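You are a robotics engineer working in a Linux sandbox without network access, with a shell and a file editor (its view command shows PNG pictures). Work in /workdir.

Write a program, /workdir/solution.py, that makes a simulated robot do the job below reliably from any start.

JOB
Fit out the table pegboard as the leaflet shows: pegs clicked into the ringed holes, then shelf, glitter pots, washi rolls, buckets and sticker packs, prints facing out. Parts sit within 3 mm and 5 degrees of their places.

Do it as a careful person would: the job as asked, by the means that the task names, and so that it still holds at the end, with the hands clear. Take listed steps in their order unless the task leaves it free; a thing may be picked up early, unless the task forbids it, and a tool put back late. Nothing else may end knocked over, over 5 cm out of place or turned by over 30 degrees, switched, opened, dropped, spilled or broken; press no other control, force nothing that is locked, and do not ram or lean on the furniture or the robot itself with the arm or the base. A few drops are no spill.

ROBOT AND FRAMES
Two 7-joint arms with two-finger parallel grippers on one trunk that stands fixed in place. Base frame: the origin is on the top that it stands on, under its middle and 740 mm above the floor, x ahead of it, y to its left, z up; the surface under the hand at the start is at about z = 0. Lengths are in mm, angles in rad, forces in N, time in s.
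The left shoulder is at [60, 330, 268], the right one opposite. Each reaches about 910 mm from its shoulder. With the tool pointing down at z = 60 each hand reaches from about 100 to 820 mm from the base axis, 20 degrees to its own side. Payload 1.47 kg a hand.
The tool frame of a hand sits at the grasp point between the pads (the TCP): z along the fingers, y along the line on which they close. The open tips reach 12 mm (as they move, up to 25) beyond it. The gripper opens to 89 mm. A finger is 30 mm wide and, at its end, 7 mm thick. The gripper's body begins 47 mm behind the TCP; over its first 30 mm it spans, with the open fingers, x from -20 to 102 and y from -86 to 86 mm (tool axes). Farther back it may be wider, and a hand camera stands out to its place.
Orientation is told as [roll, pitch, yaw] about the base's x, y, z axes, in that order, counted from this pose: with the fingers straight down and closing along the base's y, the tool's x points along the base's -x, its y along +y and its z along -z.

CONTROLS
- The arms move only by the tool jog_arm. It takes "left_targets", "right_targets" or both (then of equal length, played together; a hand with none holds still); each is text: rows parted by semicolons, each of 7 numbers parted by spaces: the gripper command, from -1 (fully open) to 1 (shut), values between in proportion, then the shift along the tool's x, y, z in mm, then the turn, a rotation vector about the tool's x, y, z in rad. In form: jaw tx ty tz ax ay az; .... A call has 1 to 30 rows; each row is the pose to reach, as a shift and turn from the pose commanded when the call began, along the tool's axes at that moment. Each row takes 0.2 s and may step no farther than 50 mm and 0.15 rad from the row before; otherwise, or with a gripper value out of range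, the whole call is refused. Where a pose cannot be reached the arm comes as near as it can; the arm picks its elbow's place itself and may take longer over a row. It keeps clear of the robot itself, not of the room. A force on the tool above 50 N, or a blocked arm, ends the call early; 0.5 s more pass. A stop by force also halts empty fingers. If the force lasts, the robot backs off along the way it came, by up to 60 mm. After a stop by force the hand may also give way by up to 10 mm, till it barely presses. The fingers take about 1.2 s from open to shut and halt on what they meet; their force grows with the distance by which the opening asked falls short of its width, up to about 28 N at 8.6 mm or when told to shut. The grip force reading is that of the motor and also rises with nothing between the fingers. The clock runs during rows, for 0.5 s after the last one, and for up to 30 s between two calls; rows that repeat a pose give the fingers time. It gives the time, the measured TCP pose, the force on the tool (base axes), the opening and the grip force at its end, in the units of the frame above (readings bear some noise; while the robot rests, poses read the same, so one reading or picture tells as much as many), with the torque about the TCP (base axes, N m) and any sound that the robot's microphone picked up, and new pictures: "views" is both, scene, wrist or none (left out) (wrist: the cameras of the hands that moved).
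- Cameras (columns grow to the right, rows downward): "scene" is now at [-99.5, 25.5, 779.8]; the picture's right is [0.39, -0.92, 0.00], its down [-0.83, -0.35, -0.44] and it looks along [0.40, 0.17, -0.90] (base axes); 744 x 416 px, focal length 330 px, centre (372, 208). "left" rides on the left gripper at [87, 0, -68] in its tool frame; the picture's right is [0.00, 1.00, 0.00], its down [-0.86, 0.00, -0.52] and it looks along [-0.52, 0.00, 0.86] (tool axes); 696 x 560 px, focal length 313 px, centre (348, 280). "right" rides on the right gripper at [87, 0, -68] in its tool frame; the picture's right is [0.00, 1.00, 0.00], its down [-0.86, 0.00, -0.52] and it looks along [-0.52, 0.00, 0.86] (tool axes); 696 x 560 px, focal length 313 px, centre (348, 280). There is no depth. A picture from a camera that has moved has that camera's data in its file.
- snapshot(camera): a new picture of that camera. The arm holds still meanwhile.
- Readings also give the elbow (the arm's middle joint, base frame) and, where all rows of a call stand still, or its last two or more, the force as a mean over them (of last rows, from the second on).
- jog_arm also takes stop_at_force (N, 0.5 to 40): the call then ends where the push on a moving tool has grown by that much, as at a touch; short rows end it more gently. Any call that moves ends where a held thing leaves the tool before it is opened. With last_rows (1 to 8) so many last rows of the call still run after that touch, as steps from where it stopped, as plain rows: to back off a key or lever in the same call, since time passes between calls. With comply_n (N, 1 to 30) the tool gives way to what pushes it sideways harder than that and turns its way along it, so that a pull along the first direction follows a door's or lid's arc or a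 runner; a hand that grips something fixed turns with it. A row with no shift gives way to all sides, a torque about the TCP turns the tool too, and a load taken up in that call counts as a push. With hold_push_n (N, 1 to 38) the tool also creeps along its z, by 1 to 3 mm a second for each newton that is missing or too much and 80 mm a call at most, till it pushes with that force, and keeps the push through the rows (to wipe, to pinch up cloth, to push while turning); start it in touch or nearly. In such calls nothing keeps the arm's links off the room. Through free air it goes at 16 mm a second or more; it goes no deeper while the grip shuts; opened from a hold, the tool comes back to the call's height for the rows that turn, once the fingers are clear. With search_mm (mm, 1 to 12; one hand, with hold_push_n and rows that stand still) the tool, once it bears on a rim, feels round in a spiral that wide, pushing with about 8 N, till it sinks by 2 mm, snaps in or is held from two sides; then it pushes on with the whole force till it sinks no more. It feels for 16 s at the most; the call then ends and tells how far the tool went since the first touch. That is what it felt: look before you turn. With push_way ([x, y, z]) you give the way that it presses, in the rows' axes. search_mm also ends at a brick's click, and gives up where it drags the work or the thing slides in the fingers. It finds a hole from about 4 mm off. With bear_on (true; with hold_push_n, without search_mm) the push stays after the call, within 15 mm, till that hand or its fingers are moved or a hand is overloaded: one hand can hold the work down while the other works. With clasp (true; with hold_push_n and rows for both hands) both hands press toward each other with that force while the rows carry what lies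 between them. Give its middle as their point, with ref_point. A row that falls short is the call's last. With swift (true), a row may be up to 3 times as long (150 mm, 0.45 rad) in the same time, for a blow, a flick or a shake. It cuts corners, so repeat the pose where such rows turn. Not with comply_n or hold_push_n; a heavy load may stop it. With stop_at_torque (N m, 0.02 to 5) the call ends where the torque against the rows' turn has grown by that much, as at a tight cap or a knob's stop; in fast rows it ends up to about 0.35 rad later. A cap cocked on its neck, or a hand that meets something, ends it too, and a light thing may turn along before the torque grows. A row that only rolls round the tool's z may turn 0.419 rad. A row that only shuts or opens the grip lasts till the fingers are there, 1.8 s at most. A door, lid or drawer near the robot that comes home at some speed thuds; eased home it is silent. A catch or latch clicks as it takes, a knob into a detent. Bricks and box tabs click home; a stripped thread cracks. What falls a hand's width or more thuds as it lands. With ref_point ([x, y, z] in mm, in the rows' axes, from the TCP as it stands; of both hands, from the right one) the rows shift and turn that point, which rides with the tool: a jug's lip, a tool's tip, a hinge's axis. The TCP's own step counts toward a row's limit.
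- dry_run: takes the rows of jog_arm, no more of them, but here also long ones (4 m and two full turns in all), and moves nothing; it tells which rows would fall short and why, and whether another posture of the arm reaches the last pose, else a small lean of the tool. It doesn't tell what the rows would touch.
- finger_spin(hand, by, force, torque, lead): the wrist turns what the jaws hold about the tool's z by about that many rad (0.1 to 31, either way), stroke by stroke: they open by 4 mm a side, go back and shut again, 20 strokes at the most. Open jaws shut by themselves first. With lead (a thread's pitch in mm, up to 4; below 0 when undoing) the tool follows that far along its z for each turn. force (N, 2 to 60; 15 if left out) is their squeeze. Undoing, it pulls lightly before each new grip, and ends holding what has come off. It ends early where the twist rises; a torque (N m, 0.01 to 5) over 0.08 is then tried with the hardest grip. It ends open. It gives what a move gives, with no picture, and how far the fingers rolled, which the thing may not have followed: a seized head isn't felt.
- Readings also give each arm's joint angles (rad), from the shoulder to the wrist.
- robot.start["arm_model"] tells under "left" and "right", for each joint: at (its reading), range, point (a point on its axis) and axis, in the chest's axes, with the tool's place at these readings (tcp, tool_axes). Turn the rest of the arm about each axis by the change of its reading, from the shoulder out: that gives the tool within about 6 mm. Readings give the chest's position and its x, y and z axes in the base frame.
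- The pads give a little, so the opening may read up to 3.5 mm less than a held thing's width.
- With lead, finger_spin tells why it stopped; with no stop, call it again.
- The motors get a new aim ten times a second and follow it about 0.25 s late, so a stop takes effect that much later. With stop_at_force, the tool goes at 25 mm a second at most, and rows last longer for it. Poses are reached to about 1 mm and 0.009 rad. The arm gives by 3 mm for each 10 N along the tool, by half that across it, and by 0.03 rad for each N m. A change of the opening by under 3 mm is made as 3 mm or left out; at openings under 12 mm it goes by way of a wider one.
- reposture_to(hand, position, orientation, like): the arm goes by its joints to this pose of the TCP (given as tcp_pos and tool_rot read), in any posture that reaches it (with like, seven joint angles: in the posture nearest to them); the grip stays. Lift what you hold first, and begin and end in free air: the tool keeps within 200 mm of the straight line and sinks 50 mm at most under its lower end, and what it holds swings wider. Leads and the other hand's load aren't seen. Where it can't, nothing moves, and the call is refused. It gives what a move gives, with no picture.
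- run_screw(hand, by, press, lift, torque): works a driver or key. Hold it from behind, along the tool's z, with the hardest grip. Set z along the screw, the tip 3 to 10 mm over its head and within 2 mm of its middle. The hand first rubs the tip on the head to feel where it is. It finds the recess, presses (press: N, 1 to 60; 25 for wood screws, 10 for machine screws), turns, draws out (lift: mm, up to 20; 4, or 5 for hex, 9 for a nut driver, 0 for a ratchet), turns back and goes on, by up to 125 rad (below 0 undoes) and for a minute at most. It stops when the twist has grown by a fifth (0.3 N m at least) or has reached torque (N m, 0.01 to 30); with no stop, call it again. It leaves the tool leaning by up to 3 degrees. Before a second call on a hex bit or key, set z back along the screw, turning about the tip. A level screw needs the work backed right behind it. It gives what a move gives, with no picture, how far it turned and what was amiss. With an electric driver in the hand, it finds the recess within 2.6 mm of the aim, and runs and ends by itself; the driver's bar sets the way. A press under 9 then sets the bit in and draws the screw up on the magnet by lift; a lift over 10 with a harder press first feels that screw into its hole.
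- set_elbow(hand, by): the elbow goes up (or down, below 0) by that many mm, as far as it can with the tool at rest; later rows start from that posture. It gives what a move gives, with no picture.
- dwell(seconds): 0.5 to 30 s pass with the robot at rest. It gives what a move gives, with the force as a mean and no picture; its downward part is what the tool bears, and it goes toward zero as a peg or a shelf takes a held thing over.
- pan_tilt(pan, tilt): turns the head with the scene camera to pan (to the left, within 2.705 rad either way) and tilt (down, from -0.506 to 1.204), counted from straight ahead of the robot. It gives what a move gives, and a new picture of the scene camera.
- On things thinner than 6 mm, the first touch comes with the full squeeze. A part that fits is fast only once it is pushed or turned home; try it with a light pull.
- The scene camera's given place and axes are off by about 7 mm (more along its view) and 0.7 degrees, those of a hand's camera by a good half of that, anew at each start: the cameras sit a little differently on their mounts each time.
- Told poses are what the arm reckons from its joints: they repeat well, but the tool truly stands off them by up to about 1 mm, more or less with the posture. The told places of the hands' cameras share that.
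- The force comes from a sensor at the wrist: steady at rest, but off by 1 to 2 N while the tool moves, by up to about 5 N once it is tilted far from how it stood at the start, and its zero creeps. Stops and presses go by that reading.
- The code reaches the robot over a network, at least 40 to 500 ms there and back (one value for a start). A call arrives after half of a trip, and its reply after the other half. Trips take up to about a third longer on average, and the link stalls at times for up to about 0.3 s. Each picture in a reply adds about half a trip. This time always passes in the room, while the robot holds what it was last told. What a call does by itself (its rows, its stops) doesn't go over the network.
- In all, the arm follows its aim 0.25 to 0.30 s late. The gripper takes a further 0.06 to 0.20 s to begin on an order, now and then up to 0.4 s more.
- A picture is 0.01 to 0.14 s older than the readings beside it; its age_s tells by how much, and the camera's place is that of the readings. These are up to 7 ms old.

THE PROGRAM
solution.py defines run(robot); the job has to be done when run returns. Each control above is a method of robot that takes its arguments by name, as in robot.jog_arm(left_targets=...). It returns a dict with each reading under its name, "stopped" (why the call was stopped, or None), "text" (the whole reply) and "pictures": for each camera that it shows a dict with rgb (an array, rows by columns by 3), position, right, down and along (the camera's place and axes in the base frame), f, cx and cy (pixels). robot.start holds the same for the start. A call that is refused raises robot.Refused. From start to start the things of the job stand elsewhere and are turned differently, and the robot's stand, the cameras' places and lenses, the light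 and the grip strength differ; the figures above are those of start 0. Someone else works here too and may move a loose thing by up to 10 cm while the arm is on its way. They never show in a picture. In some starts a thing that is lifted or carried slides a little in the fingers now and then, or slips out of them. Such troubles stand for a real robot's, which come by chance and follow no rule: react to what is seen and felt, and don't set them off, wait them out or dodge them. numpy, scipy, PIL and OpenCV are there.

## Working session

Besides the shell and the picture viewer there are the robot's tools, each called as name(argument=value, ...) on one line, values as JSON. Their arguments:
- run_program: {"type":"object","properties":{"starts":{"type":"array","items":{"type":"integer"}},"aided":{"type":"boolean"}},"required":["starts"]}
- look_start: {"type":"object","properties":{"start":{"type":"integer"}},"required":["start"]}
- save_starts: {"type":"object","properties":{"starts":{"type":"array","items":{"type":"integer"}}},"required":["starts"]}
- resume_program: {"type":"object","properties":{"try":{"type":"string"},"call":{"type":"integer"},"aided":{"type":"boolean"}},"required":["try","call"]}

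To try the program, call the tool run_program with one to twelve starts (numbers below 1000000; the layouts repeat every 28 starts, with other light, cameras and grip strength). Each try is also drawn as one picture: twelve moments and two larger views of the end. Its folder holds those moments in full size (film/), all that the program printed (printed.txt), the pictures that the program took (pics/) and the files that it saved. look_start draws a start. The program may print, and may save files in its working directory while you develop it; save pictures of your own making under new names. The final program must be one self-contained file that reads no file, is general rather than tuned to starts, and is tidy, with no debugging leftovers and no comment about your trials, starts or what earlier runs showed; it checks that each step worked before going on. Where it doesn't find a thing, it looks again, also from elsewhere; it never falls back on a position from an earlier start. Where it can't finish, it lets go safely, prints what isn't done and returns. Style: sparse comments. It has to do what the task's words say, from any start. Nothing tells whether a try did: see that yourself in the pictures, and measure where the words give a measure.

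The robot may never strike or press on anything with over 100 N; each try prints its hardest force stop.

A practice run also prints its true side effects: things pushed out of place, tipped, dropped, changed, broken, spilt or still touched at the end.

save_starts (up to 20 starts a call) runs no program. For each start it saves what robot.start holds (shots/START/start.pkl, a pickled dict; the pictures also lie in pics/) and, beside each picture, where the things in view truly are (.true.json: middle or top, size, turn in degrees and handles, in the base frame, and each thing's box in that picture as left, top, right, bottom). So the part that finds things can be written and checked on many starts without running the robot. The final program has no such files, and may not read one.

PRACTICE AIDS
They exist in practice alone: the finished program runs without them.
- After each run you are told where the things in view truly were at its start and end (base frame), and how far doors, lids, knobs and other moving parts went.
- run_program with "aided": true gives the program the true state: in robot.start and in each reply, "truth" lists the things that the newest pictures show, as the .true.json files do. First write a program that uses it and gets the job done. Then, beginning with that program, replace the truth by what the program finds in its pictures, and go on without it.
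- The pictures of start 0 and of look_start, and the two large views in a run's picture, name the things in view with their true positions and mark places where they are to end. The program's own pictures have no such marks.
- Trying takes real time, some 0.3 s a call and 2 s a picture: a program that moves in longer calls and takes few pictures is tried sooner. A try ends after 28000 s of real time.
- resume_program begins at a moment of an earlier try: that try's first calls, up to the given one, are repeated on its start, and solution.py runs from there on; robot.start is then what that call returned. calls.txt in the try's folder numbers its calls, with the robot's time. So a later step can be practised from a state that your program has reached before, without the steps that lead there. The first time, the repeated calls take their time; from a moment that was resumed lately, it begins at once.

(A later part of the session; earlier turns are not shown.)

```bash
cd /workdir && cat parts/40_shapes.py parts/50_sight.py
```

```text
# ---------------------------------------------------------------- shapes

def ring_of(count):
    angles = (np.arange(count) + 0.5) * 2 * np.pi / count
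    return np.stack([np.cos(angles), np.sin(angles), 0 * angles], 1)


def columns(*parts):
    parts = [np.atleast_2d(np.array(p, float)) for p in parts]
    return np.hstack([np.broadcast_to(p, (max(map(len, parts)), p.shape[1])) for p in parts])


def rim(centre, radius, count, face=Z, wall=True):
    """Edge samples (point, tangent, the normals on either side) of a level circle."""
    out = ring_of(count)
    return columns(centre + radius * out, np.cross(Z, out), face, out if wall else face)


def edge(a, b, one, other, count):
    a, b = np.array(a, float), np.array(b, float)
    return columns(a + (b - a) * ((np.arange(count) + 0.5) / count)[:, None], unit(b - a), one, other)


def cuboid(size, centre=(0, 0, 0), spacing=8.0):
    half, axes, rows = np.array(size, float) / 2, np.eye(3), []
    for i, s, t in itertools.product(range(3), (1, -1), (1, -1)):
        one, other = s * axes[i - 1], t * axes[i - 2]
        middle = centre + (one + other) * half
        rows.append(edge(middle - axes[i] * half, middle + axes[i] * half, one, other, int(size[i] / spacing + 0.5)))
    return np.vstack(rows)


def tube(centre, heights, radii):
    """Flank samples (point on the axis, axis, radius, slope) of an upright cylinder or cone."""
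    heights, radii = np.array(heights, float), np.broadcast_to(radii, len(heights))
    slope = (radii[-1] - radii[0]) / (heights[-1] - heights[0])
    return columns(centre + heights[:, None] * Z, Z, radii[:, None], slope)


def wall(height, radius, count):
    return columns(height * Z + radius * ring_of(count), ring_of(count))


def moved(T, rows):
    rows = rows.reshape(len(rows), -1, 3) @ T[:3, :3].T
    rows[:, 0] += T[:3, 3]
    return rows.reshape(len(rows), -1)


class Shape:
    """How a kind of thing looks and how much room it takes, in its own frame."""

    def __init__(self, edges, patches, solids=(), tubes=(), rests=(), spacing=6.0, sure=0.5):
        self.edges = np.vstack(edges)
        self.rests, self.spacing, self.sure = rests, spacing, sure
        self.tubes = np.vstack([np.zeros((0, 8)), *tubes])
        self.patches = patches
        self.solids = list(solids)

    def outline(self, eyes):
        """Points and tangents of the outline as seen from each eye, and which of them face it."""
        eyes = eyes[:, None]
        point, tangent, one, other = np.split(self.edges, 4, 1)
        sight = unit(eyes - point)
        facing = [np.maximum((sight * one).sum(2), (sight * other).sum(2)) > 0.08]
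        points, tangents = [np.broadcast_to(point, sight.shape)], [np.broadcast_to(tangent, sight.shape)]
        centre, axis, radius, slope = np.split(self.tubes, [3, 6, 7], 1)
        along = ((eyes - centre) * axis).sum(2, keepdims=True)
        across = eyes - centre - along * axis
        cosine = (radius + slope * along) / (norm(across, axis=2, keepdims=True) + 1e-9)
        for s in (1, -1):
            out = cosine * unit(across) + s * np.sqrt(np.clip(1 - cosine ** 2, 0, 1)) * np.cross(axis, unit(across))
            points.append(centre + radius * out)
            tangents.append(axis + slope * out)
            facing.append(abs(cosine[..., 0]) < 0.8)
        return np.concatenate(points, 1), np.concatenate(tangents, 1), np.concatenate(facing, 1)

    def at(self, pose):
        return [(pose @ T, half, is_round) for T, half, is_round in self.solids]

    def balls(self):
        rows = []
        for T, half, is_round in self.solids:
            radius = np.clip(half.min(), 5, 15)
            inner = np.maximum(half - radius, 0)
            grid = np.array(list(itertools.product(*(np.linspace(-h, h, int(np.ceil(h / radius)) + 1) for h in inner))))
            if is_round:
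                grid[:, :2] *= np.minimum(1, inner[0] / (norm(grid[:, :2], axis=1, keepdims=True) + 1e-9))
            rows.append(columns(apply(T, grid), radius * 1.2))
        return np.vstack(rows)


# The board's frame sits on its face at the middle hole of the lowest row: x into it, y left, z up.
PITCH, LOWEST_ROW = 70.0, 100.0
RINGED = [(0, 0), (1, 0), (2, 0), (4, 1), (6, 1), (0, 2), (2, 2), (4, 3), (6, 3)]
OUT_OF_BOARD = frame((0, 0, 0), -X, Z)


def hole(column, row):
    return np.array([0.0, (3 - column) * PITCH, row * PITCH])


def board_shape():
    edges, patches = [], {"teal": [], "dark": [], "yellow": [], "white": []}
    for place in itertools.product(range(7), range(4)):
        T = shift(hole(*place)) @ OUT_OF_BOARD
        edges.append(moved(T, rim(0 * Z, 11.2 if place in RINGED else 6.15, 12, wall=False)))
        if place in RINGED:
            patches["teal"].append(moved(T, columns(8.7 * ring_of(4), Z)))
        else:
            patches["dark"].append(moved(T, columns(0 * Z, Z)))
        patches["yellow" if place[1] % 2 else "white"].append(moved(T, columns(26 * ring_of(4), Z)))
    solids = [box(shift((150, 0, 100.5)), (303, 526, 311))]
    for y in (251, -251):
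        solids += [box(shift((54, y, -78)), (112, 18, 46)), box(shift((3, y, -95)), (174, 35, 12))]
    return Shape(edges, {name: np.vstack(rows) for name, rows in patches.items()}, solids)


HOLES = np.array([hole(*place) for place in itertools.product(range(7), range(4))])
BOARD = board_shape()
BOARD_AFAR = Shape([BOARD.edges], {"dark": columns(HOLES, -X),
                                   "yellow": BOARD.patches["yellow"], "white": BOARD.patches["white"],
                                   **{f"{name} end {s}": columns([(0, s * y, z) for y in ys for z in (55, 85, 195, 225)], -X)
                                      for name, ys in (("yellow", (190, 230)), ("other", (256,))) for s in (1, -1)}})
OVER_TABLE = [(-400, -400, -100), (-60, 400, 130)]
BACK_WALL = box(shift((460, 0, 400)), (600, 4000, 2000))
LEAFLET = box(shift((-72, -525, -100)) @ turn(Y * 30 * DEG) @ shift((100, 0, 190)), (204, 470, 300))
CLOTHES = box(shift((-330, -900, -100)), (520, 860, 110))



# ---------------------------------------------------------------- seeing

# hue and its tolerance in degrees, saturation range, brightness range (white is 1)
COLOURS = {
    "white": (0, 360, 0.0, 0.25, 0.5, 9), "dark": (0, 360, 0.0, 1.1, 0.0, 0.5), "yellow": (48, 14, 0.5, 1.1, 0.4, 9),
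    "teal": (165, 30, 0.3, 1.1, 0.07, 9), "wood": (32, 8, 0.28, 0.82, 0.16, 9), "core": (0, 360, 0.0, 0.38, 0.4, 9),
    "gold": (37, 11, 0.76, 1.1, 0.14, 9), "pink": (340, 16, 0.3, 1.1, 0.14, 9), "blue": (220, 18, 0.5, 1.1, 0.1, 9),
    "black": (0, 360, 0.0, 1.1, 0.0, 0.22), "red": (3, 13, 0.5, 1.1, 0.09, 9), "vivid": (0, 360, 0.5, 1.1, 0.2, 9),
}
CELL = 4


def within(value, low, high, soft):
    return np.clip(np.minimum(value - low, high - value) / soft + 1, 0, 1)


def sample(image, uv):
    flat = (uv.reshape(-1, 2) - 0.5).astype(np.float32)
    flat = np.vstack([flat, np.zeros((-len(flat) % 1024 + 1024, 2), np.float32)]).reshape(-1, 1024, 2)
    values = cv2.remap(image, flat, None, cv2.INTER_LINEAR, borderMode=cv2.BORDER_REPLICATE)
    return values.reshape((-1,) + image.shape[2:])[:uv.size // 2].reshape(uv.shape[:-1] + image.shape[2:])


class View:
    """One picture with the pose of its camera, and what of it the robot hides."""

    def __init__(self, picture, camera, mount, white, body):
        self.camera, self.trust = camera, 0.33
        self.told = frame(picture["position"], picture["along"], np.array(picture["right"], float))
        self.pose = self.told @ mount
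        self.f, self.centre = picture["f"], np.array([picture["cx"], picture["cy"]], float)
        self.rgb = np.asarray(picture["rgb"])[..., :3]
        self.size = np.array(self.rgb.shape[1::-1])
        smooth = cv2.GaussianBlur(self.rgb.astype(np.float32), (0, 0), 0.7)
        self.slopes = [cv2.Sobel(smooth, cv2.CV_32F, i, 1 - i, ksize=3, scale=0.125) for i in (1, 0)]
        self.level = cv2.GaussianBlur(smooth.max(2), (0, 0), 2.0) + 30
        self.grain = self.grain_of(0.8, 0.03)
        self.balance(white)
        self.body_depth = self.depth_of(placed(inv(self.pose), body))
        if camera in HANDS:
            self.body_depth[int(0.89 * len(self.body_depth)):] = 0

    def grain_of(self, blur, faint):
        """The direction of the edges, as a doubled angle, times how clear they are."""
        gx, gy = (g / self.level[..., None] for g in self.slopes)
        xx, xy, yy = (cv2.GaussianBlur((a * b).sum(2), (0, 0), blur) for a, b in ((gx, gx), (gx, gy), (gy, gy)))
        return np.dstack([xx - yy, 2 * xy]) / (xx + yy + faint ** 2)[..., None]

    def softened(self):
        view = copy.copy(self)
        view.grain = self.grain_of(2.6, 0.025)
        return view

    def sketch(self):
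        """A light copy that serves to match wooden things only."""
        view = copy.copy(self)
        view.tints = {"wood": self.tint("wood")}
        del view.rgb, view.slopes, view.level, view.hsv
        return view

    def wary(self, colour, solids=()):
        """A copy in which a colour counts for less where the solids show, and for next to nothing where it is out of sight."""
        view, depth = copy.copy(self), cast(self.pose[:3, 3], self.rays(2) @ self.pose[:3, :3].T, solids, 0.5)
        view.tints = {**self.tints, colour: self.tint(colour) * (1 - 0.5 * cv2.resize(np.float32(depth < 1e3), tuple(self.size)))}
        view.trust = 0.03
        return view

    def rays(self, cell):
        u, v = np.meshgrid(*(np.arange(0, n, cell) + cell / 2 for n in self.size))
        return unit(np.dstack([(u - self.centre[0]) / self.f, (v - self.centre[1]) / self.f, np.ones_like(u)]))

    def balance(self, white=None):
        smooth = cv2.GaussianBlur(self.rgb.astype(np.float32), (0, 0), 0.8)
        if white is None:
            least = smooth.min(2)
            white = np.median(smooth[(least > np.percentile(least, 75)) & (least <= np.percentile(least, 92))], 0)
        self.hsv = cv2.cvtColor(smooth / np.float32(white), cv2.COLOR_RGB2HSV)
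        contrast = self.level / cv2.blur(self.level, (41, 41))
        self.tints = {"dim": within(contrast, 0, 0.9, 0.12), "light": within(contrast, 1.05, 9, 0.12)}

    def depth_of(self, balls):
        rays = self.rays(CELL).astype(np.float32)
        balls = balls[(balls[:, 2] > -balls[:, 3] / 2) & (norm(balls[:, :3], axis=1) > balls[:, 3] + 22)].astype(np.float32)
        along = rays @ balls[:, :3].T
        hit = ((balls[:, :3] ** 2).sum(1) - along ** 2 < (balls[:, 3] + 1.5) ** 2) & (along > 0)
        return np.where(hit, along - 25, 1e4).min(2, initial=1e4)

    def tint(self, name):
        if name not in self.tints:
            hue, spread, pale, deep, dim, bright = COLOURS[name]
            h, s, v = np.moveaxis(self.hsv, 2, 0)
            self.tints[name] = (within(wrap(h - hue, 360), -spread, spread, 8) * within(s, pale, deep, 0.1)
                                * within(np.sqrt(v), np.sqrt(dim), np.sqrt(bright), 0.1)).astype(np.float32)
        return self.tints[name]

    def pixels(self, points):
        return self.centre + self.f * points[..., :2] / np.maximum(points[..., 2:], 1)

    def shows(self, points, uv):
        """Whether points (camera frame) are in the picture and not behind the robot."""
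        cell = (np.clip(uv, 0, self.size - 1) / CELL).astype(int)
        inside = (uv > 4).all(-1) & (uv < self.size - 4).all(-1) & (points[..., 2] > 20)
        return inside & (norm(points, axis=-1) < self.body_depth[cell[..., 1], cell[..., 0]])

    def sees(self, points):
        points = apply(inv(self.pose), points)
        return self.shows(points, self.pixels(points))

    def covered(self, points, solids):
        """Whether solids lie between points (base frame) and the camera."""
        to_eye = self.pose[:3, 3] - points
        return cast(points + 6 * unit(to_eye), unit(to_eye), solids) < norm(to_eye, axis=-1) - 31

    def trace(self, shape, T):
        """The outline of a shape at poses T (camera frame): its points, pixels, normals and what is in sight."""
        local, tangents, facing = shape.outline(-np.einsum("nji,nj->ni", T[:, :3, :3], T[:, :3, 3]))
        points = apply(T, local)
        uv = self.pixels(points)
        way = unit(self.pixels(points + tangents @ np.swapaxes(T[:, :3, :3], 1, 2)) - uv)
        return local, points, uv, way[..., ::-1] * (1, -1), facing & self.shows(points, uv)

    def outline_match(self, shape, poses, solids=()):
        _, points, uv, normal, seen = self.trace(shape, inv(self.pose) @ poses)
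        if solids:
            seen &= ~self.covered(apply(self.pose, points), solids)
        grain = sample(self.grain, uv)
        match = grain[..., 0] * (normal[..., 0] ** 2 - normal[..., 1] ** 2) + 2 * grain[..., 1] * normal.prod(-1)
        return np.array([(np.maximum(match, 0) ** 2 * seen).mean(1), seen.mean(1)])

    def colour_match(self, shape, colour, poses, solids=()):
        """For each of the shape's colours, how much of it is right and how much is in sight."""
        T, sums = inv(self.pose) @ poses, []
        for label, rows in shape.patches.items():
            name, points = label.split()[0], apply(T, rows[:, :3])
            uv = self.pixels(points)
            seen = self.shows(points, uv) & (np.einsum("nij,pj,npi->np", T[:, :3, :3], rows[:, 3:], unit(points), optimize=True) < -0.25)
            if solids:
                seen &= ~self.covered(apply(self.pose, points), solids)
            match = sample(self.tint(colour if name in ("own", "other") else name), uv)
            sums.append([((1 - match if name == "other" else match) * seen).mean(1), seen.mean(1)])
        return np.array(sums)

    def edge_offsets(self, uv, normal, reach):
        """How far along each normal the likeliest edge lies (pixels), and how clear it is."""
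        steps = np.linspace(-1, 1, 21)
        way = normal[..., ::-1] * (1, -1)
        at = uv[:, None, None] + (normal * reach[:, None])[:, None, None] * steps[:, None, None] + way[:, None, None] * [[-1.3], [0], [1.3]]
        slope = sum(sample(g, at).mean(2) * normal[:, i, None, None] for i, g in enumerate(self.slopes))
        slope = norm(slope, axis=2)
        strength = slope / sample(self.level, uv)[:, None]
        strength = strength / (strength + 0.03)
        peaks = (slope[:, 1:-1] >= slope[:, :-2]) & (slope[:, 1:-1] > slope[:, 2:])
        merit = peaks * strength[:, 1:-1] ** 2 * np.exp(-steps[1:-1] ** 2)
        n, k = np.arange(len(uv)), merit.argmax(1) + 1
        before, top, after = slope[n, k - 1], slope[n, k], slope[n, k + 1]
        fraction = np.clip(0.5 * (before - after) / (before - 2 * top + after - 1e-9), -0.5, 0.5)
        return (steps[k] + fraction * 0.1) * reach, strength[n, k] ** 2 * peaks.any(1)


def nudge(x):
    return shift(x[:3]) @ turn(x[3:])


def adjust(sights, sigma, reaches, solids=(), start=0.0):
    """Values x, spread by sigma about zero, that lay outlines on edges. A sight is (view, shape, x -> pose in the camera)."""
    sigma = np.array(sigma, float)
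    x, hidden = start / sigma, {}
    for reach in reaches:
        rows = []
        for n, (view, shape, place) in enumerate(sights):
            T = place(x * sigma)
            local, points, uv, normal, seen = (v[0] for v in view.trace(shape, T[None]))
            if n not in hidden:
                hidden[n] = view.covered(apply(view.pose, points), solids)
            local, points, uv, normal = (v[seen & ~hidden[n]] for v in (local, points, uv, normal))
            if len(uv) < 4:
                continue
            span = np.maximum(reach * view.f / points[:, 2], 2.0)
            offset, clear = view.edge_offsets(uv, normal, span)
            slopes = [((view.pixels(apply(place((x + d) * sigma), local)) - uv) * normal).sum(1) * 100 for d in np.eye(len(x)) / 100]
            rows.append(np.column_stack([offset, clear * min(1, 120 / len(uv)), span, *slopes]))
        if not rows:
            break
        rows = np.vstack(rows)
        offset, clear, span, J = *rows[:, :3].T, rows[:, 3:]
        step = 0 * x
        for scale in (0.6, 0.4, 0.3, 0.25):
            weight = clear / (1 + ((offset - J @ step) / (scale * span)) ** 2) ** 2
            step = np.linalg.solve(J.T * weight @ J + np.eye(len(x)), J.T * weight @ offset - x)
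        x = x + step
    return x * sigma


def fit(shape, pose, views, sigma, axes=np.eye(4), reaches=(5, 3, 1.5, 0.8, 0.8), solids=(), start=None):
    """The pose near the given one that suits the views best; sigma is its spread along and about the given axes."""
    pivot = shift(pose[:3, 3] - axes[:3, 3]) @ axes

    def changed(x):
        return pivot @ nudge(x) @ inv(pivot) @ pose

    sights = [(view, shape, lambda x, view=view: inv(view.pose) @ changed(x)) for view in views]
    first = np.eye(4) if start is None else inv(pivot) @ start @ inv(pose) @ pivot
    return changed(adjust(sights, sigma, reaches, solids, np.r_[first[:3, 3], rotvec_of(first)]))


def colour_scores(shape, colour, poses, views, solids=()):
    right, seen = np.swapaxes(sum(view.colour_match(shape, colour, poses, solids) for view in views), 0, 1)
    unseen = np.array([[0.7 if isinstance(shape, Kind) and label != "own" else views[0].trust] for label in shape.patches])
    return (right + 0.03 * unseen) / (seen + 0.03)


def outline_score(shape, poses, views, solids=()):
    right, seen = sum(view.outline_match(shape, poses, solids) for view in views)
    return right / (seen + 0.04)


def likeness(shape, colour, poses, views, outline=True, solids=()):
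    """How well a thing at each pose explains the views, by its colours and its outline: 0 to 1."""
    scores = []
    for some in np.array_split(poses, len(poses) // 4000 + 1):
        score = colour_scores(shape, colour, some, views, solids).prod(0) ** (1 / len(shape.patches))
        scores.append(np.sqrt(score * outline_score(shape, some, views, solids)) if outline else score)
    return np.concatenate(scores)


def swivelled(shape, pose, views, solids, span=30):
    """The pose, for a bucket with its turn read from the handle."""
    if shape is not BUCKET:
        return pose
    poses = pose @ np.array([turn(Z * a * DEG) for a in range(-span, span + 1)])
    pose = poses[outline_score(HANDLE, poses, views, solids).argmax()]
    return fit(BUCKET, pose, views, (1, 1, 1, 0.01, 0.01, 0.04), pose, (1.2, 0.8, 0.8), solids)


def jitter(poses, sigma, copies, random, axes=np.eye(4)):
    poses = np.repeat(poses, copies, 0)
    noise = random.normal(0, 1, (len(poses), 6)) * sigma
    noise[::copies] = 0
    poses[:, :3, 3] += noise[:, :3] @ axes[:3, :3].T
    poses[:, :3, :3] = Rotation.from_rotvec(noise[:, 3:] @ axes[:3, :3].T).as_matrix() @ poses[:, :3, :3]
    return poses


def locate(shape, colour, seeds, views, sigma, solids=(), count=1):
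    """The likeliest poses near any of the seeds, as (likeness, pose), best first."""
    random, sigma = np.random.default_rng(0), np.array(sigma, float)
    poses = seeds[np.argsort(-likeness(shape, colour, seeds, views, False))[:900]]
    for keep, scale in ((150, 0.6), (60, 0.3), (200, 0)):
        poses = poses[np.argsort(-likeness(shape, colour, poses, views))[:keep]]
        if scale:
            poses = jitter(poses, sigma * scale, 6, random)
    found = []
    while len(poses) and len(found) < count:
        pose = fit(shape, poses[0], views, sigma, reaches=(3, 2, 1.2, 0.8, 0.8), solids=solids)
        found.append((likeness(shape, colour, pose[None], views, True, solids)[0], pose))
        apart = norm(apply(poses, shape.edges[::7, :3]).mean(1) - apply(poses[0], shape.edges[::7, :3]).mean(0), axis=1)
        poses = poses[apart > 8]
    return sorted(found, key=lambda f: -f[0])


def relocate(shape, colour, pose, views, sigma, axes=np.eye(4), solids=(), count=900):
    """(likeness, pose) of a thing that is thought to be at pose, give or take sigma."""
    seeds = jitter(pose[None], np.array(sigma), count, np.random.default_rng(0), axes)
    starts = seeds[np.argsort(-likeness(shape, colour, seeds, views))[:4]]
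    poses = np.array([fit(shape, pose, views, sigma, axes, reaches, solids, start)
                      for start, reaches in [(pose, (4, 2.5, 1.5, 0.8, 0.8))] + [(T, (2, 1.2, 0.8, 0.8)) for T in starts]])
    scores = [likeness(shape, colour, T[None], views, True, solids)[0] for T in poses]
    return max(scores), swivelled(shape, poses[np.argmax(scores)], views, solids)


def retrace(kind, colour, pose, views, spreads, axes, solids):
    """The pose of a thing that may have moved by any of the spreads; the farther, the better the views must bear it out."""
    random, poses = np.random.default_rng(0), []
    for sigma in spreads:
        seeds = jitter(pose[None], sigma, 1200, random, axes)
        for start in (pose, *seeds[np.argsort(-likeness(kind, colour, seeds, views))[:3]]):
            poses.append(kind.aligned(fit(kind, pose, views, sigma, axes, (2, 1.2, 0.8, 0.8), solids, start), pose))

    def merit(T):
        colours = 0.3 + 0.7 * colour_scores(kind, colour, T[None], views, solids).mean()
        distance, angle = gap(T, pose)
        return np.sqrt(colours * outline_score(kind, T[None], views, solids)[0]) - (0.015 if len(views) > 1 else 0.045) * np.log1p((distance ** 2 + (angle / DEG) ** 2) / 2.25)

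    best = max(poses, key=merit)
    return swivelled(kind, best, views, solids, 12) if merit(best) > 0.38 else pose


def spread_over(xs, ys, zs, yaws, rest=np.eye(4)):
    grid = np.array(list(itertools.product(xs, ys, zs)), float).reshape(-1, 3)
    poses = np.tile(np.array([turn(Z * yaw) @ rest for yaw in yaws]), (len(grid), 1, 1))
    poses[:, :3, 3] += np.repeat(grid, len(yaws), 0)
    return poses
```

```bash
cd /workdir && cat parts/60_eyes.py parts/70_stock.py
```

```text
# ---------------------------------------------------------------- looking

SIGHT_TILT = turn(-X * 12 * DEG)
BOARD_SPREAD = np.array([8, 8, 4, 0.002, 0.002, 0.05])


def towards(azimuth, elevation):
    return heading(azimuth * DEG) * np.cos(elevation * DEG) + Z * np.sin(elevation * DEG)


class Eyes:
    """Takes pictures, and knows the board and how the hands' cameras truly sit."""

    def __init__(self, rig):
        self.rig = rig
        self.mount = dict.fromkeys(("scene", *HANDS), np.eye(4))
        self.white = dict.fromkeys(("scene", *HANDS))
        self.told = {}
        for hand in HANDS:
            picture = rig.now["pictures"][hand]
            self.told[hand] = inv(rig.tool(hand)) @ frame(picture["position"], picture["along"], np.array(picture["right"], float))
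        self.board, self.sightings = None, []

    def view(self, camera, picture=None):
        if picture is None:
            self.rig.come_to_rest()
            picture = self.rig.call("snapshot", camera=camera)["pictures"][camera]
        body = np.vstack([self.rig.body(hand, balls=hand_balls(self.rig.opening(hand))) for hand in HANDS])
        return View(picture, camera, self.mount[camera], self.white[camera], body)

    def aim(self, hand, target, eyes, costs=0.0, rolls=range(0, 360, 45), opening=None):
        """The easiest move that shows the target to the hand's camera from one of the given places."""
        paths, prices = [], []
        for eye, cost in zip(eyes, np.zeros(len(eyes)) + costs):
            upright = frame(eye, target - eye, np.cross(target - eye, Z + 0.01 * X))
            for roll in rolls:
                paths.append([upright @ turn(Z * roll * DEG) @ SIGHT_TILT @ inv(self.told[hand])])
                prices.append(cost)
        return self.rig.choose(hand, paths, hand_balls(opening or self.rig.opening(hand)), 25, costs=np.array(prices))

    def look(self, move, opening=0):
        if move is None:
            raise Trouble("no place to look from")
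        self.rig.travel(move.hand, move.first, move.path[0])
        if self.rig.opening(move.hand) < opening - 10:
            self.rig.jog(move.hand, opening=opening)
        return self.view(move.hand)

    def look_from(self, target, elevations, distance=340.0, azimuths=range(0, 360, 30), hands=None, unlike=()):
        """A picture of a spot by the hand that is nearer to it: unhindered, from a side unlike some views', best from the first elevation."""
        rig, options = self.rig, list(itertools.product(azimuths, elevations))
        ways = np.array([towards(*option) for option in options])
        spots = target + np.vstack([10 * Z, 10 * Z + 25 * ring_of(4)])
        hidden = cast(spots[:, None], ways, rig.room(("floors", "unknown")) + TRUNK + list(COLUMN.values()))
        costs = abs(elevations[0] - np.array(options)[:, 1]) / 20 + 6 * ((hidden > 0) & (hidden < distance)).mean(0)
        for view in unlike:
            costs += 25 * np.maximum(ways @ unit(view.pose[:3, 3] - target) - 0.75, 0)
        for hand in hands or sorted(HANDS, key=lambda h: norm(SHOULDER[h] - target) - 120 * rig.parked(OTHER[h])):
            try:
                rig.make_way(hand)
                return self.look(self.aim(hand, target, target + ways * distance, costs, opening=FULL_OPEN), FULL_OPEN)
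            except Trouble:
                continue
        return None

    def look_beside(self, hand):
        """A second picture from a short way to the side, for depth."""
        rig, tool = self.rig, self.rig.tool(hand)
        sides = sorted((1, -1), key=lambda s: s * tool[0, 1])
        for side, (aside, up) in itertools.product(sides, ((80, 0), (80, 35), (55, 0), (55, 50))):
            T = shift(up * Z) @ tool @ shift(side * aside * Y)
            if rig.hand_room(line([tool, T])[2:], rig.tool_balls(hand)).min() > 10 and rig.can_follow(hand, [T]):
                rig.jog(hand, [T])
                view = self.view(hand)
                rig.jog(hand, [tool])
                return view
        return None

    def look_across(self, hand, points, hiders):
        """A picture, by the other hand, of points that lie at this hand's fingers."""
        rig, target = self.rig, points.mean(0)
        ways = np.array([towards(a, e) for a in range(116, 245, 16) for e in (12, 26, 40, 54, 68)])
        rays = columns((points[:, None] + ways[:, None, None] * np.r_[8:60:7, 60:230:20][:, None]).reshape(-1, 3), 0)
        rays = rays.reshape(len(ways), len(points), -1, 4)
        body = rig.body(hand, balls=hand_balls(rig.opening(hand)))
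        hidden = np.array([np.minimum(ball_gap(some, body) - 3, clearance(some, hiders)) < 0 for some in rays]).mean(1)
        costs = 5 * hidden + 5 * np.maximum(0.65 - abs(ways @ rig.tool(hand)[:3, 1]), 0)
        nearness = ways @ unit(SHOULDER[OTHER[hand]] - target)
        for chosen in (costs < costs.min() + 3, (hidden < 0.6) & (nearness > np.median(nearness)), hidden < 0.6):
            options = list(itertools.product(np.flatnonzero(chosen), (230, 320, 430)))
            try:
                if options:
                    return self.look(self.aim(OTHER[hand], target, [target + ways[n] * d for n, d in options], [costs[n] + d / 120 for n, d in options]))
            except Trouble:
                continue
        return None

    def put_board(self, pose):
        self.board = pose
        self.rig.over_table = apply(pose, OVER_TABLE)
        self.rig.solids["board"], self.rig.solids["feet"] = BOARD.at(pose)[:1], BOARD.at(pose)[1:]
        self.rig.solids["surroundings"] = [(pose @ T, half, False) for T, half, _ in (BACK_WALL, LEAFLET, CLOTHES)]

    def find_board(self):
        seeds = spread_over(np.arange(440, 700, 8), np.arange(-400, 600, 8), [LOWEST_ROW], np.array([-8, 0, 8]) * DEG)
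        picture = self.rig.now["pictures"]["scene"]
        for pan in (0.0, 0.4, -0.4, None):
            likely, pose = locate(BOARD_AFAR, "yellow", seeds, [self.view("scene", picture)], BOARD_SPREAD)[0]
            if likely > 0.4:
                pose[2, 3] = LOWEST_ROW
                return self.put_board(pose)
            if pan is None:
                raise Trouble("the pegboard was not found")
            picture = self.rig.call("pan_tilt", pan=pan, tilt=1.0)["pictures"]["scene"]

    def sight(self, view, guess=None, hiders=()):
        """Where a hand's view shows the board. Each good sighting betters the board's pose and the cameras' mounts."""
        guess = self.board if guess is None else guess
        holes = apply(guess, HOLES)
        seen = view.sees(holes) & (unit(holes - view.pose[:3, 3]) @ guess[:3, 0] > 0.25) & ~view.covered(holes, hiders)
        if seen.sum() < 5:
            return None
        pose = fit(BOARD, guess, [view], (3, 3, 3, 0.01, 0.01, 0.01), guess, (3, 2, 1.2, 0.8, 0.8), hiders)
        if likeness(BOARD, None, pose[None], [view], True, hiders)[0] < 0.45:
            return None
        in_camera = inv(view.pose) @ pose
        focus = np.average(HOLES[seen], 0, norm(holes[seen] - view.pose[:3, 3], axis=1) ** -4)
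        self.sightings.append((view.camera, view.told, in_camera, focus))
        self.calibrate()
        view.pose = view.told @ self.mount[view.camera]
        return view.pose @ in_camera

    def anchor(self, view, hiders):
        """Sets a view right by the board that it shows; returns what takes true poses to those that its arm tells."""
        board = self.sight(view, hiders=hiders)
        error = np.eye(4) if board is None else board @ inv(self.board)
        view.pose = inv(error) @ view.pose
        return error

    def calibrate(self):
        start = shift((*self.board[:2, 3], LOWEST_ROW))
        sigma = np.r_[200, 200, 0.3, 0.0005, 0.0005, 0.1, np.tile([2.5, 2.5, 3.5, 0.005, 0.005, 0.005], 2)]

        def unpack(x):
            board, left, right = map(nudge, (x * sigma).reshape(3, 6))
            return start @ board, {"left": left, "right": right}

        def misses(x):
            board, mount = unpack(x)
            errors = np.array([inv(board) @ told @ mount[hand] @ in_camera for hand, told, in_camera, _ in self.sightings])
            shifts = [apply(error, focus) - focus for error, (*_, focus) in zip(errors, self.sightings)]
            return np.r_[np.ravel(shifts) / 0.6, rotvec_of(errors).ravel() / 0.002, x]

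        board, mount = unpack(least_squares(misses, np.zeros(18), loss="soft_l1", f_scale=2, x_scale="jac", ftol=1e-4).x)
        self.put_board(board)
        self.mount.update(mount)

    def pin_board(self, view):
        """(likeness, pose) of the board in a close view; the rings tell which column is which."""
        seeds = self.board @ spread_over(np.arange(-32, 33, 4), np.arange(-168, 169, 4), np.arange(-15, 16, 5), [0])
        pose = locate(BOARD, None, seeds, [view], (4, 4, 4, 0.01, 0.01, 0.02))[0][1]
        poses = np.array([fit(BOARD, pose @ shift(n * PITCH * Y), [view], (3, 3, 3, 0.01, 0.01, 0.01)) for n in range(-3, 4)])
        scores = likeness(BOARD, None, poses, [view])
        return scores.max(), poses[scores.argmax()]

    def study_board(self, hand):
        """Looks at the board from unlike poses, and takes white from its stripes."""
        target = apply(self.board, hole(3, 1.4))
        target[1] += np.clip(SHOULDER[hand][1] - target[1], -90, 90)
        shades, views = [], []
        for azimuth, elevation, rolls in ((215, 25, (-70, -90)), (180, 40, (0, 180)), (145, 25, (70, 90)), (180, 25, (0, 45, -45)), (180, 55, (0, 180))):
            options = list(itertools.product((0, 15, -15, 30, -30, 50, -50), (0, 15, 30), (260, 330, 420)))
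            eyes = [target + towards(azimuth + a, elevation + e) * d for a, e, d in options]
            costs = [abs(a) / 15 + e / 20 + (d - 260) / 100 for a, e, d in options]
            try:
                view = self.look(self.aim(hand, target, eyes, costs, rolls))
            except Trouble:
                continue
            likely, pose = self.pin_board(view)
            if gap(pose, self.board)[0] > PITCH / 2 and self.sightings:
                if len(self.sightings) > 1 or likely < 0.6:
                    continue
                self.sightings = []
            pose = self.sight(view, pose)
            if pose is not None:
                views.append(view.sketch())
                spots = apply(pose, BOARD.patches["white"][:, :3])
                shades.append(sample(view.rgb, view.pixels(apply(inv(view.pose), spots[view.sees(spots)]))))
            if len(shades) == 3:
                break
        if not shades:
            raise Trouble(f"the {hand} camera does not see the pegboard")
        self.white[hand] = np.median(np.vstack(shades), 0)
        return views



# ---------------------------------------------------------------- what lies where

class Thing:
    """Something on the table. A part has a place: its pose on the board, or on the shelf for a pot."""

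    def __init__(self, name, kind, colour=None, place=None, needs=()):
        self.name, self.kind, self.colour, self.place, self.needs = name, kind, colour, place, needs
        self.pose = self.last_seen = self.socket = None
        self.fallen = self.hung = self.done = False
        self.misses = self.mends = self.searches = self.shifts = self.troubles = 0
        self.doubted = []
        self.trouble = "what it rests on is not in place"


def leaflet():
    """The parts, step by step."""
    def on(column, row, out, up, pose):
        return shift(hole(column, row) + (-out, 0, up)) @ pose

    across = turn(-Z * np.pi / 2)
    pegs = {ring: Thing(f"peg {n + 1}", PEG, "wood", on(*ring, PEG_OUT - 42.5, 0, OUT_OF_BOARD)) for n, ring in enumerate(RINGED)}
    shelf = Thing("shelf", SHELF, "wood", on(1, 2, 32, 9.5, across), [pegs[0, 2], pegs[2, 2]])
    pots = [Thing(f"{colour} pot", POT, colour, shift((x, 0, 24.5)), [shelf]) for colour, x in (("gold", -60), ("pink", 0), ("blue", 60))]
    rolls = [Thing(f"{colour} roll", ROLL, colour, on(n, 0, 32.5, -8.8, OUT_OF_BOARD), [pegs[n, 0]])
             for n, colour in enumerate(("black", "pink", "teal"))]
    buckets = [Thing(f"{colour} bucket", BUCKET, colour, on(n, 1, 44.3, -39, across), [pegs[n, 1]]) for colour, n in (("teal", 4), ("red", 6))]
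    packs = [Thing(f"{name} pack", PACK, colour, on(n, 3, 29.7, -35.5, across), [pegs[n, 3]])
             for name, colour, n in (("star", "black", 4), ("dot", "white", 6))]
    return [*pegs.values(), shelf, *pots, *rolls, *buckets, *packs]


PEG_OUT, BLOCK_SURE, IN_SIGHT = 66.6, 0.5, 0.45
RESTING = np.array([4, 4, 0.3, 0.006, 0.006, 0.1])
LEANING = np.array([4, 4, 2.5, 0.04, 0.04, 0.1])
FALLEN = np.array([4, 4, 3, 0.08, 0.08, 0.1])


class Stock:
    """Finds the things on the table and keeps the model of the room up to date."""

    def __init__(self, rig, eyes):
        self.rig, self.eyes = rig, eyes
        self.trays = self.peg_tray, self.rack_tray = Thing("peg tray", PEG_TRAY, "wood"), Thing("rack tray", RACK_TRAY, "wood")
        self.parts, self.first_views = leaflet(), []
        self.shelf = self.of(SHELF)[0]
        for peg, socket in zip(self.of(PEG), SOCKETS):
            peg.socket = socket

    def of(self, kind):
        return [part for part in self.parts if part.kind is kind]

    def in_block(self):
        return [part for part in self.parts if part.socket is not None]

    def hemmed_in(self, part):
        """Whether a part has fallen among the pegs that stand in the block."""
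        return part.fallen and part.pose is not None and any(peg.pose is not None and gap(peg.pose, part.pose)[0] < 70 for peg in self.in_block())

    def pressable(self, part):
        """Whether a peg stands straight in its hole, and has not just been pressed twice in vain."""
        return part.kind is PEG and part.mends % 3 < 2 and gap(part.pose, self.goal(part))[1] < 5 * DEG

    def goal(self, part):
        return (self.shelf.pose if part.kind is POT else self.eyes.board) @ part.place

    def note(self, thing, pose):
        """Records where a thing is; None for one that is in the hand or lost."""
        thing.pose = pose
        thing.last_seen = thing.last_seen if pose is None else pose[:3, 3]
        self.rig.solids[thing.name] = [] if pose is None else thing.kind.at(pose)
        self.rig.solids["floors"] = [TABLE] + [box(t.pose, (*TRAY_INSIDE * 2, TRAY_FLOOR * 2)) for t in self.trays if t.pose is not None]
        if thing is self.peg_tray:
            for peg in self.in_block():
                self.note(peg, None if pose is None else pose @ peg.socket)

    def doubt(self, part):
        """What was taken for a fallen or troublesome part may be something else, and a socket may be empty."""
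        if part.fallen or part.troubles > 2:
            part.doubted.append(part.pose[:3, 3])
            part.socket = None
            self.note(part, None)

    def floor(self, points):
        height = np.zeros(len(points))
        for tray in self.trays:
            if tray.pose is not None:
                height[(abs(apply(inv(tray.pose), points)[:, :2]) < TRAY_INSIDE).all(1)] = TRAY_FLOOR
        if self.peg_tray.pose is not None:
            height[(abs(apply(inv(self.peg_tray.pose @ BLOCK), points)[:, :2]) < 60).all(1)] = BLOCK_TOP
        return height

    def hiders(self, *things):
        """What may stand between a camera and the things; only one that has fallen gets behind a tray's parts or the board."""
        low = () if any(thing.fallen for thing in things) else ("board", "feet", *(tray.name for tray in self.trays))
        return self.rig.room(("floors", "surroundings", "unknown", *low, *(thing.name for thing in things)))

    def spots(self, spacing, around=None, radius=None):
        """A grid over the top in front of the board, off the robot and the fixed things."""
        points = np.array(list(itertools.product(np.arange(-630, 0, spacing), np.arange(-640, 570, spacing), [-LOWEST_ROW])))
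        points = apply(self.eyes.board, points)
        keep = points[:, 0] > -60
        if around is not None:
            keep &= norm(points[:, :2] - around[:2], axis=1) < radius
        fixed = TRUNK[:1] + list(COLUMN.values()) + self.rig.solids["surroundings"]
        return points[keep & (clearance(columns(points + 20 * Z, 0)[:, None], fixed) > 0)]

    def seeds(self, thing, around=None, radius=None):
        """The poses in which a thing may stand."""
        kind, special = thing.kind, []
        if kind is PACK and self.rack_tray.pose is not None:
            leans = [turn(Z * yaw) @ turn(-X * 7 * DEG) @ shift(47.5 * Z) for yaw in (0, np.pi)]
            special = [self.rack_tray.pose @ RACK @ shift((x, y, 0)) @ T for x in range(-80, 81, 4) for y in (-3, 0, 3) for T in leans]
        if kind is PEG and self.peg_tray.pose is not None:
            special = [self.peg_tray.pose @ socket @ T for socket in SOCKETS for T in ASKEW if not any(socket is peg.socket for peg in self.in_block())]
        rests, points = np.reshape(kind.rests, (-1, 4, 4)), self.spots(kind.spacing, around, radius)
        if thing not in self.trays and len(points):
            points[:, 2] = self.floor(points)
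            points = points[clearance(columns(points + 14 * Z, 0)[:, None], self.hiders(thing)) > 0]
        poses = np.tile(rests, (len(points), 1, 1))
        poses[:, :3, 3] += np.repeat(points, len(rests), 0)
        return np.vstack([poses, np.reshape(special, (-1, 4, 4))])

    @staticmethod
    def spread(thing):
        return FALLEN if thing.fallen else LEANING if thing.kind in (SHELF, PACK) else RESTING

    def matches(self, thing, seeds, views, count):
        """(likeness, how much of it is in sight, pose) for the best fits of a thing near the seeds."""
        kind, hiders, spread = thing.kind, self.hiders(thing), self.spread(thing)
        for likely, pose in locate(kind, thing.colour, seeds, views, spread, hiders, count) if len(seeds) and views else []:
            if kind is BUCKET:
                likely, pose = relocate(kind, thing.colour, swivelled(kind, pose, views, hiders, 90), views, spread / 2, solids=hiders)
            if self.has_room(thing, pose):
                yield likely, sum(view.outline_match(kind, pose[None], hiders)[1, 0] for view in views), pose

    def find(self, thing, views, around=None, radius=None, surer=0.0):
        """Looks for a standing thing in the views; notes it and says so where it is found."""
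        for likely, seen, pose in self.matches(thing, self.seeds(thing, around, radius), views, 3):
            if likely > thing.kind.sure + surer and seen > IN_SIGHT:
                self.note(thing, pose)
                return True
        return False

    def has_room(self, thing, pose):
        solids = self.rig.room(("floors", "surroundings", "unknown", thing.name, *(tray.name for tray in self.trays)))
        return thing in self.trays or thing.kind is PACK and thing.fallen or (clearance(placed(pose, thing.kind.load * (1, 1, 1, 0.4))[:, None], solids) < 0).mean() < 0.25

    def missing(self):
        things = [*self.trays, self.shelf, *self.of(ROLL), *self.of(BUCKET), *self.of(POT), *self.of(PACK)]
        return [thing for thing in things if thing.pose is None]

    def sweep(self, things, views, looks):
        """Looks over more and more of the table till the things are found."""
        unseen = self.spots(50)
        for look in range(looks + 1):
            things = [thing for thing in things if not self.find(thing, views)]
            if not things or look == looks:
                break
            shown = sum(view.sees(unseen) / np.maximum(norm(unseen - view.pose[:3, 3], axis=1) / 400, 1) ** 4 for view in views)
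            need = np.exp(-2 * shown - (norm(apply(inv(self.eyes.board), unseen)[:, :2] + (300, 0), axis=1) / 520) ** 4)
            target = unseen[(np.exp(-(norm(unseen[:, None] - unseen, axis=2) / 110) ** 2) @ need).argmax()]
            view = self.eyes.look_from(target, (70, 55, 88))
            views += filter(None, [view])
            unseen = unseen if view else unseen[norm(unseen - target, axis=1) > 120]

    def survey(self):
        rig, eyes = self.rig, self.eyes
        eyes.find_board()
        rig.solids["unknown"] = [box(shift((400, 0, 0)), (900, 3000, 230))]
        views = []
        for hand in ("right", "left"):
            rig.make_way(hand)
            self.first_views += eyes.study_board(hand)
            for out in (190, 400):
                target = apply(eyes.board, (-out, 260 * SIDE[hand], 15 - LOWEST_ROW))
                views += filter(None, [eyes.look_from(target, (88, 75, 62), hands=[hand])])
        for view in views + self.first_views:
            view.pose = view.told @ eyes.mount[view.camera]
        self.sweep(self.missing(), views, 5)
        self.first_views += [view.sketch() for view in views]
        del rig.solids["unknown"]

    def seek(self, thing):
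        """Looks for a lost thing, or for the tray of a peg that is not in its socket."""
        thing = thing if thing.socket is None else self.peg_tray
        self.note(thing, None)
        if thing.searches < 3 and thing in self.trays:
            views = [self.eyes.look_from(thing.last_seen, elevations) for elevations in ((88, 75, 62), (55, 45, 65)) if thing.last_seen is not None]
            self.sweep([thing], list(filter(None, views)), 5)
        elif thing.searches < 3:
            thing.fallen = True
            self.note(thing, Hunt(self, thing).run())
        if thing.pose is None:
            thing.searches += 1
            raise Impasse("it is not to be found")
        if thing.kind is PEG and self.peg_tray.pose is not None:
            thing.socket = next((s for s in SOCKETS if norm((self.peg_tray.pose @ s - thing.pose)[:3, 3]) < 6), None)
            thing.fallen = thing.socket is None

    def review(self, views, closely=False):
        """Looks afresh for the loose things that the views should show well, but do not; closely, it fits the others anew."""
        for thing in (*self.trays, *self.parts):
            if thing.pose is None or thing.hung or thing.socket is not None:
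                continue
            kind, hiders, points, before = thing.kind, self.hiders(thing), apply(thing.pose, thing.kind.edges[::2, :3]), thing.pose
            shares = [(view.sees(points) & ~view.covered(points, hiders)).mean() * (norm((view.pose - before)[:3, 3]) < 380) for view in views]
            good = [view for view, share in zip(views, shares) if share > (0.4 if closely else 0.8)]
            was = likeness(kind, thing.colour, before[None], good, True, hiders)[0] if good else 1
            if good and (closely or was < 0.4):
                likely, pose = relocate(kind, thing.colour, before, good, self.spread(thing), solids=hiders, count=400)
                if likely > max(was + 0.04, kind.sure + 0.05):
                    self.note(thing, pose)
                elif likely < 0.4 and max(shares) > 0.8 and not self.find(thing, views, before[:3, 3], 170, 0.1 * (kind is not POT)) and thing not in self.trays:
                    self.note(thing, None)
                    fallen, thing.fallen = thing.fallen, True
                    lead = max(Hunt(self, thing, views).leads(), default=NO_LEAD)
                    thing.fallen, pose = (True, lead.pose) if lead.merit > kind.sure + 0.12 else (fallen, before)
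                    self.note(thing, pose)

    def confirm_block(self, views):
        sockets = [inv(BLOCK) @ peg.socket for peg in self.in_block()]
        whole = Shape([rectangle(120, 120, BLOCK_TOP, 14)] + [moved(T, PEG.edges[:14]) for T in sockets],
                      {"wood": np.vstack([moved(T, PEG.patches["own"][6:]) for T in sockets])},
                      tubes=[np.c_[apply(T, PEG.tubes[3:, :3]), PEG.tubes[3:, 3:]] for T in sockets])
        likely, pose = relocate(whole, None, self.peg_tray.pose @ BLOCK, views, (2.5, 2.5, 0.4, 0.004, 0.004, 0.02),
                                solids=self.hiders(*self.in_block()))
        if likely > BLOCK_SURE:
            self.note(self.peg_tray, pose @ inv(BLOCK))
        return likely > BLOCK_SURE

    def levelled(self, part, likely, pose, views):
        """The pose of a fallen part, set flat on the floor where the views allow it."""
        kind, hiders, pose = part.kind, self.hiders(part), part.kind.squared(pose)
        rest = max((T for stand in kind.stands for T in stand @ kind.twins), key=lambda T: T[2, :3] @ pose[2, :3])
        flat = turn(np.cross(pose[:3, :3] @ rest[2, :3], Z)) @ pose
        flat[:3, 3] = *pose[:2, 3], self.floor(pose[None, :3, 3])[0] + rest[2, 3]
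        if rest[2, :3] @ pose[2, :3] < np.cos(6 * DEG) or abs(flat - pose)[2, 3] > 3:
            return pose
        flat = fit(kind, flat, views, RESTING * (0.5, 0.5, 0.3, 0.2, 0.2, 0.4), reaches=(2, 1.2, 0.8, 0.8), solids=hiders)
        return flat if likeness(kind, part.colour, flat[None], views, True, hiders)[0] > likely - 0.04 else pose

    def confirm(self, part, views):
        """Fits a loose part afresh in close views; False where it is not there."""
        if part.socket is not None:
            return self.confirm_block(views)
        likely, pose = relocate(part.kind, part.colour, part.pose, views, self.spread(part) * 0.6, solids=self.hiders(part))
        there = likely > min(part.kind.sure - 0.1, 0.5)
        if there:
            self.note(part, self.levelled(part, likely, pose, views) if part.fallen else pose)
        return there
```

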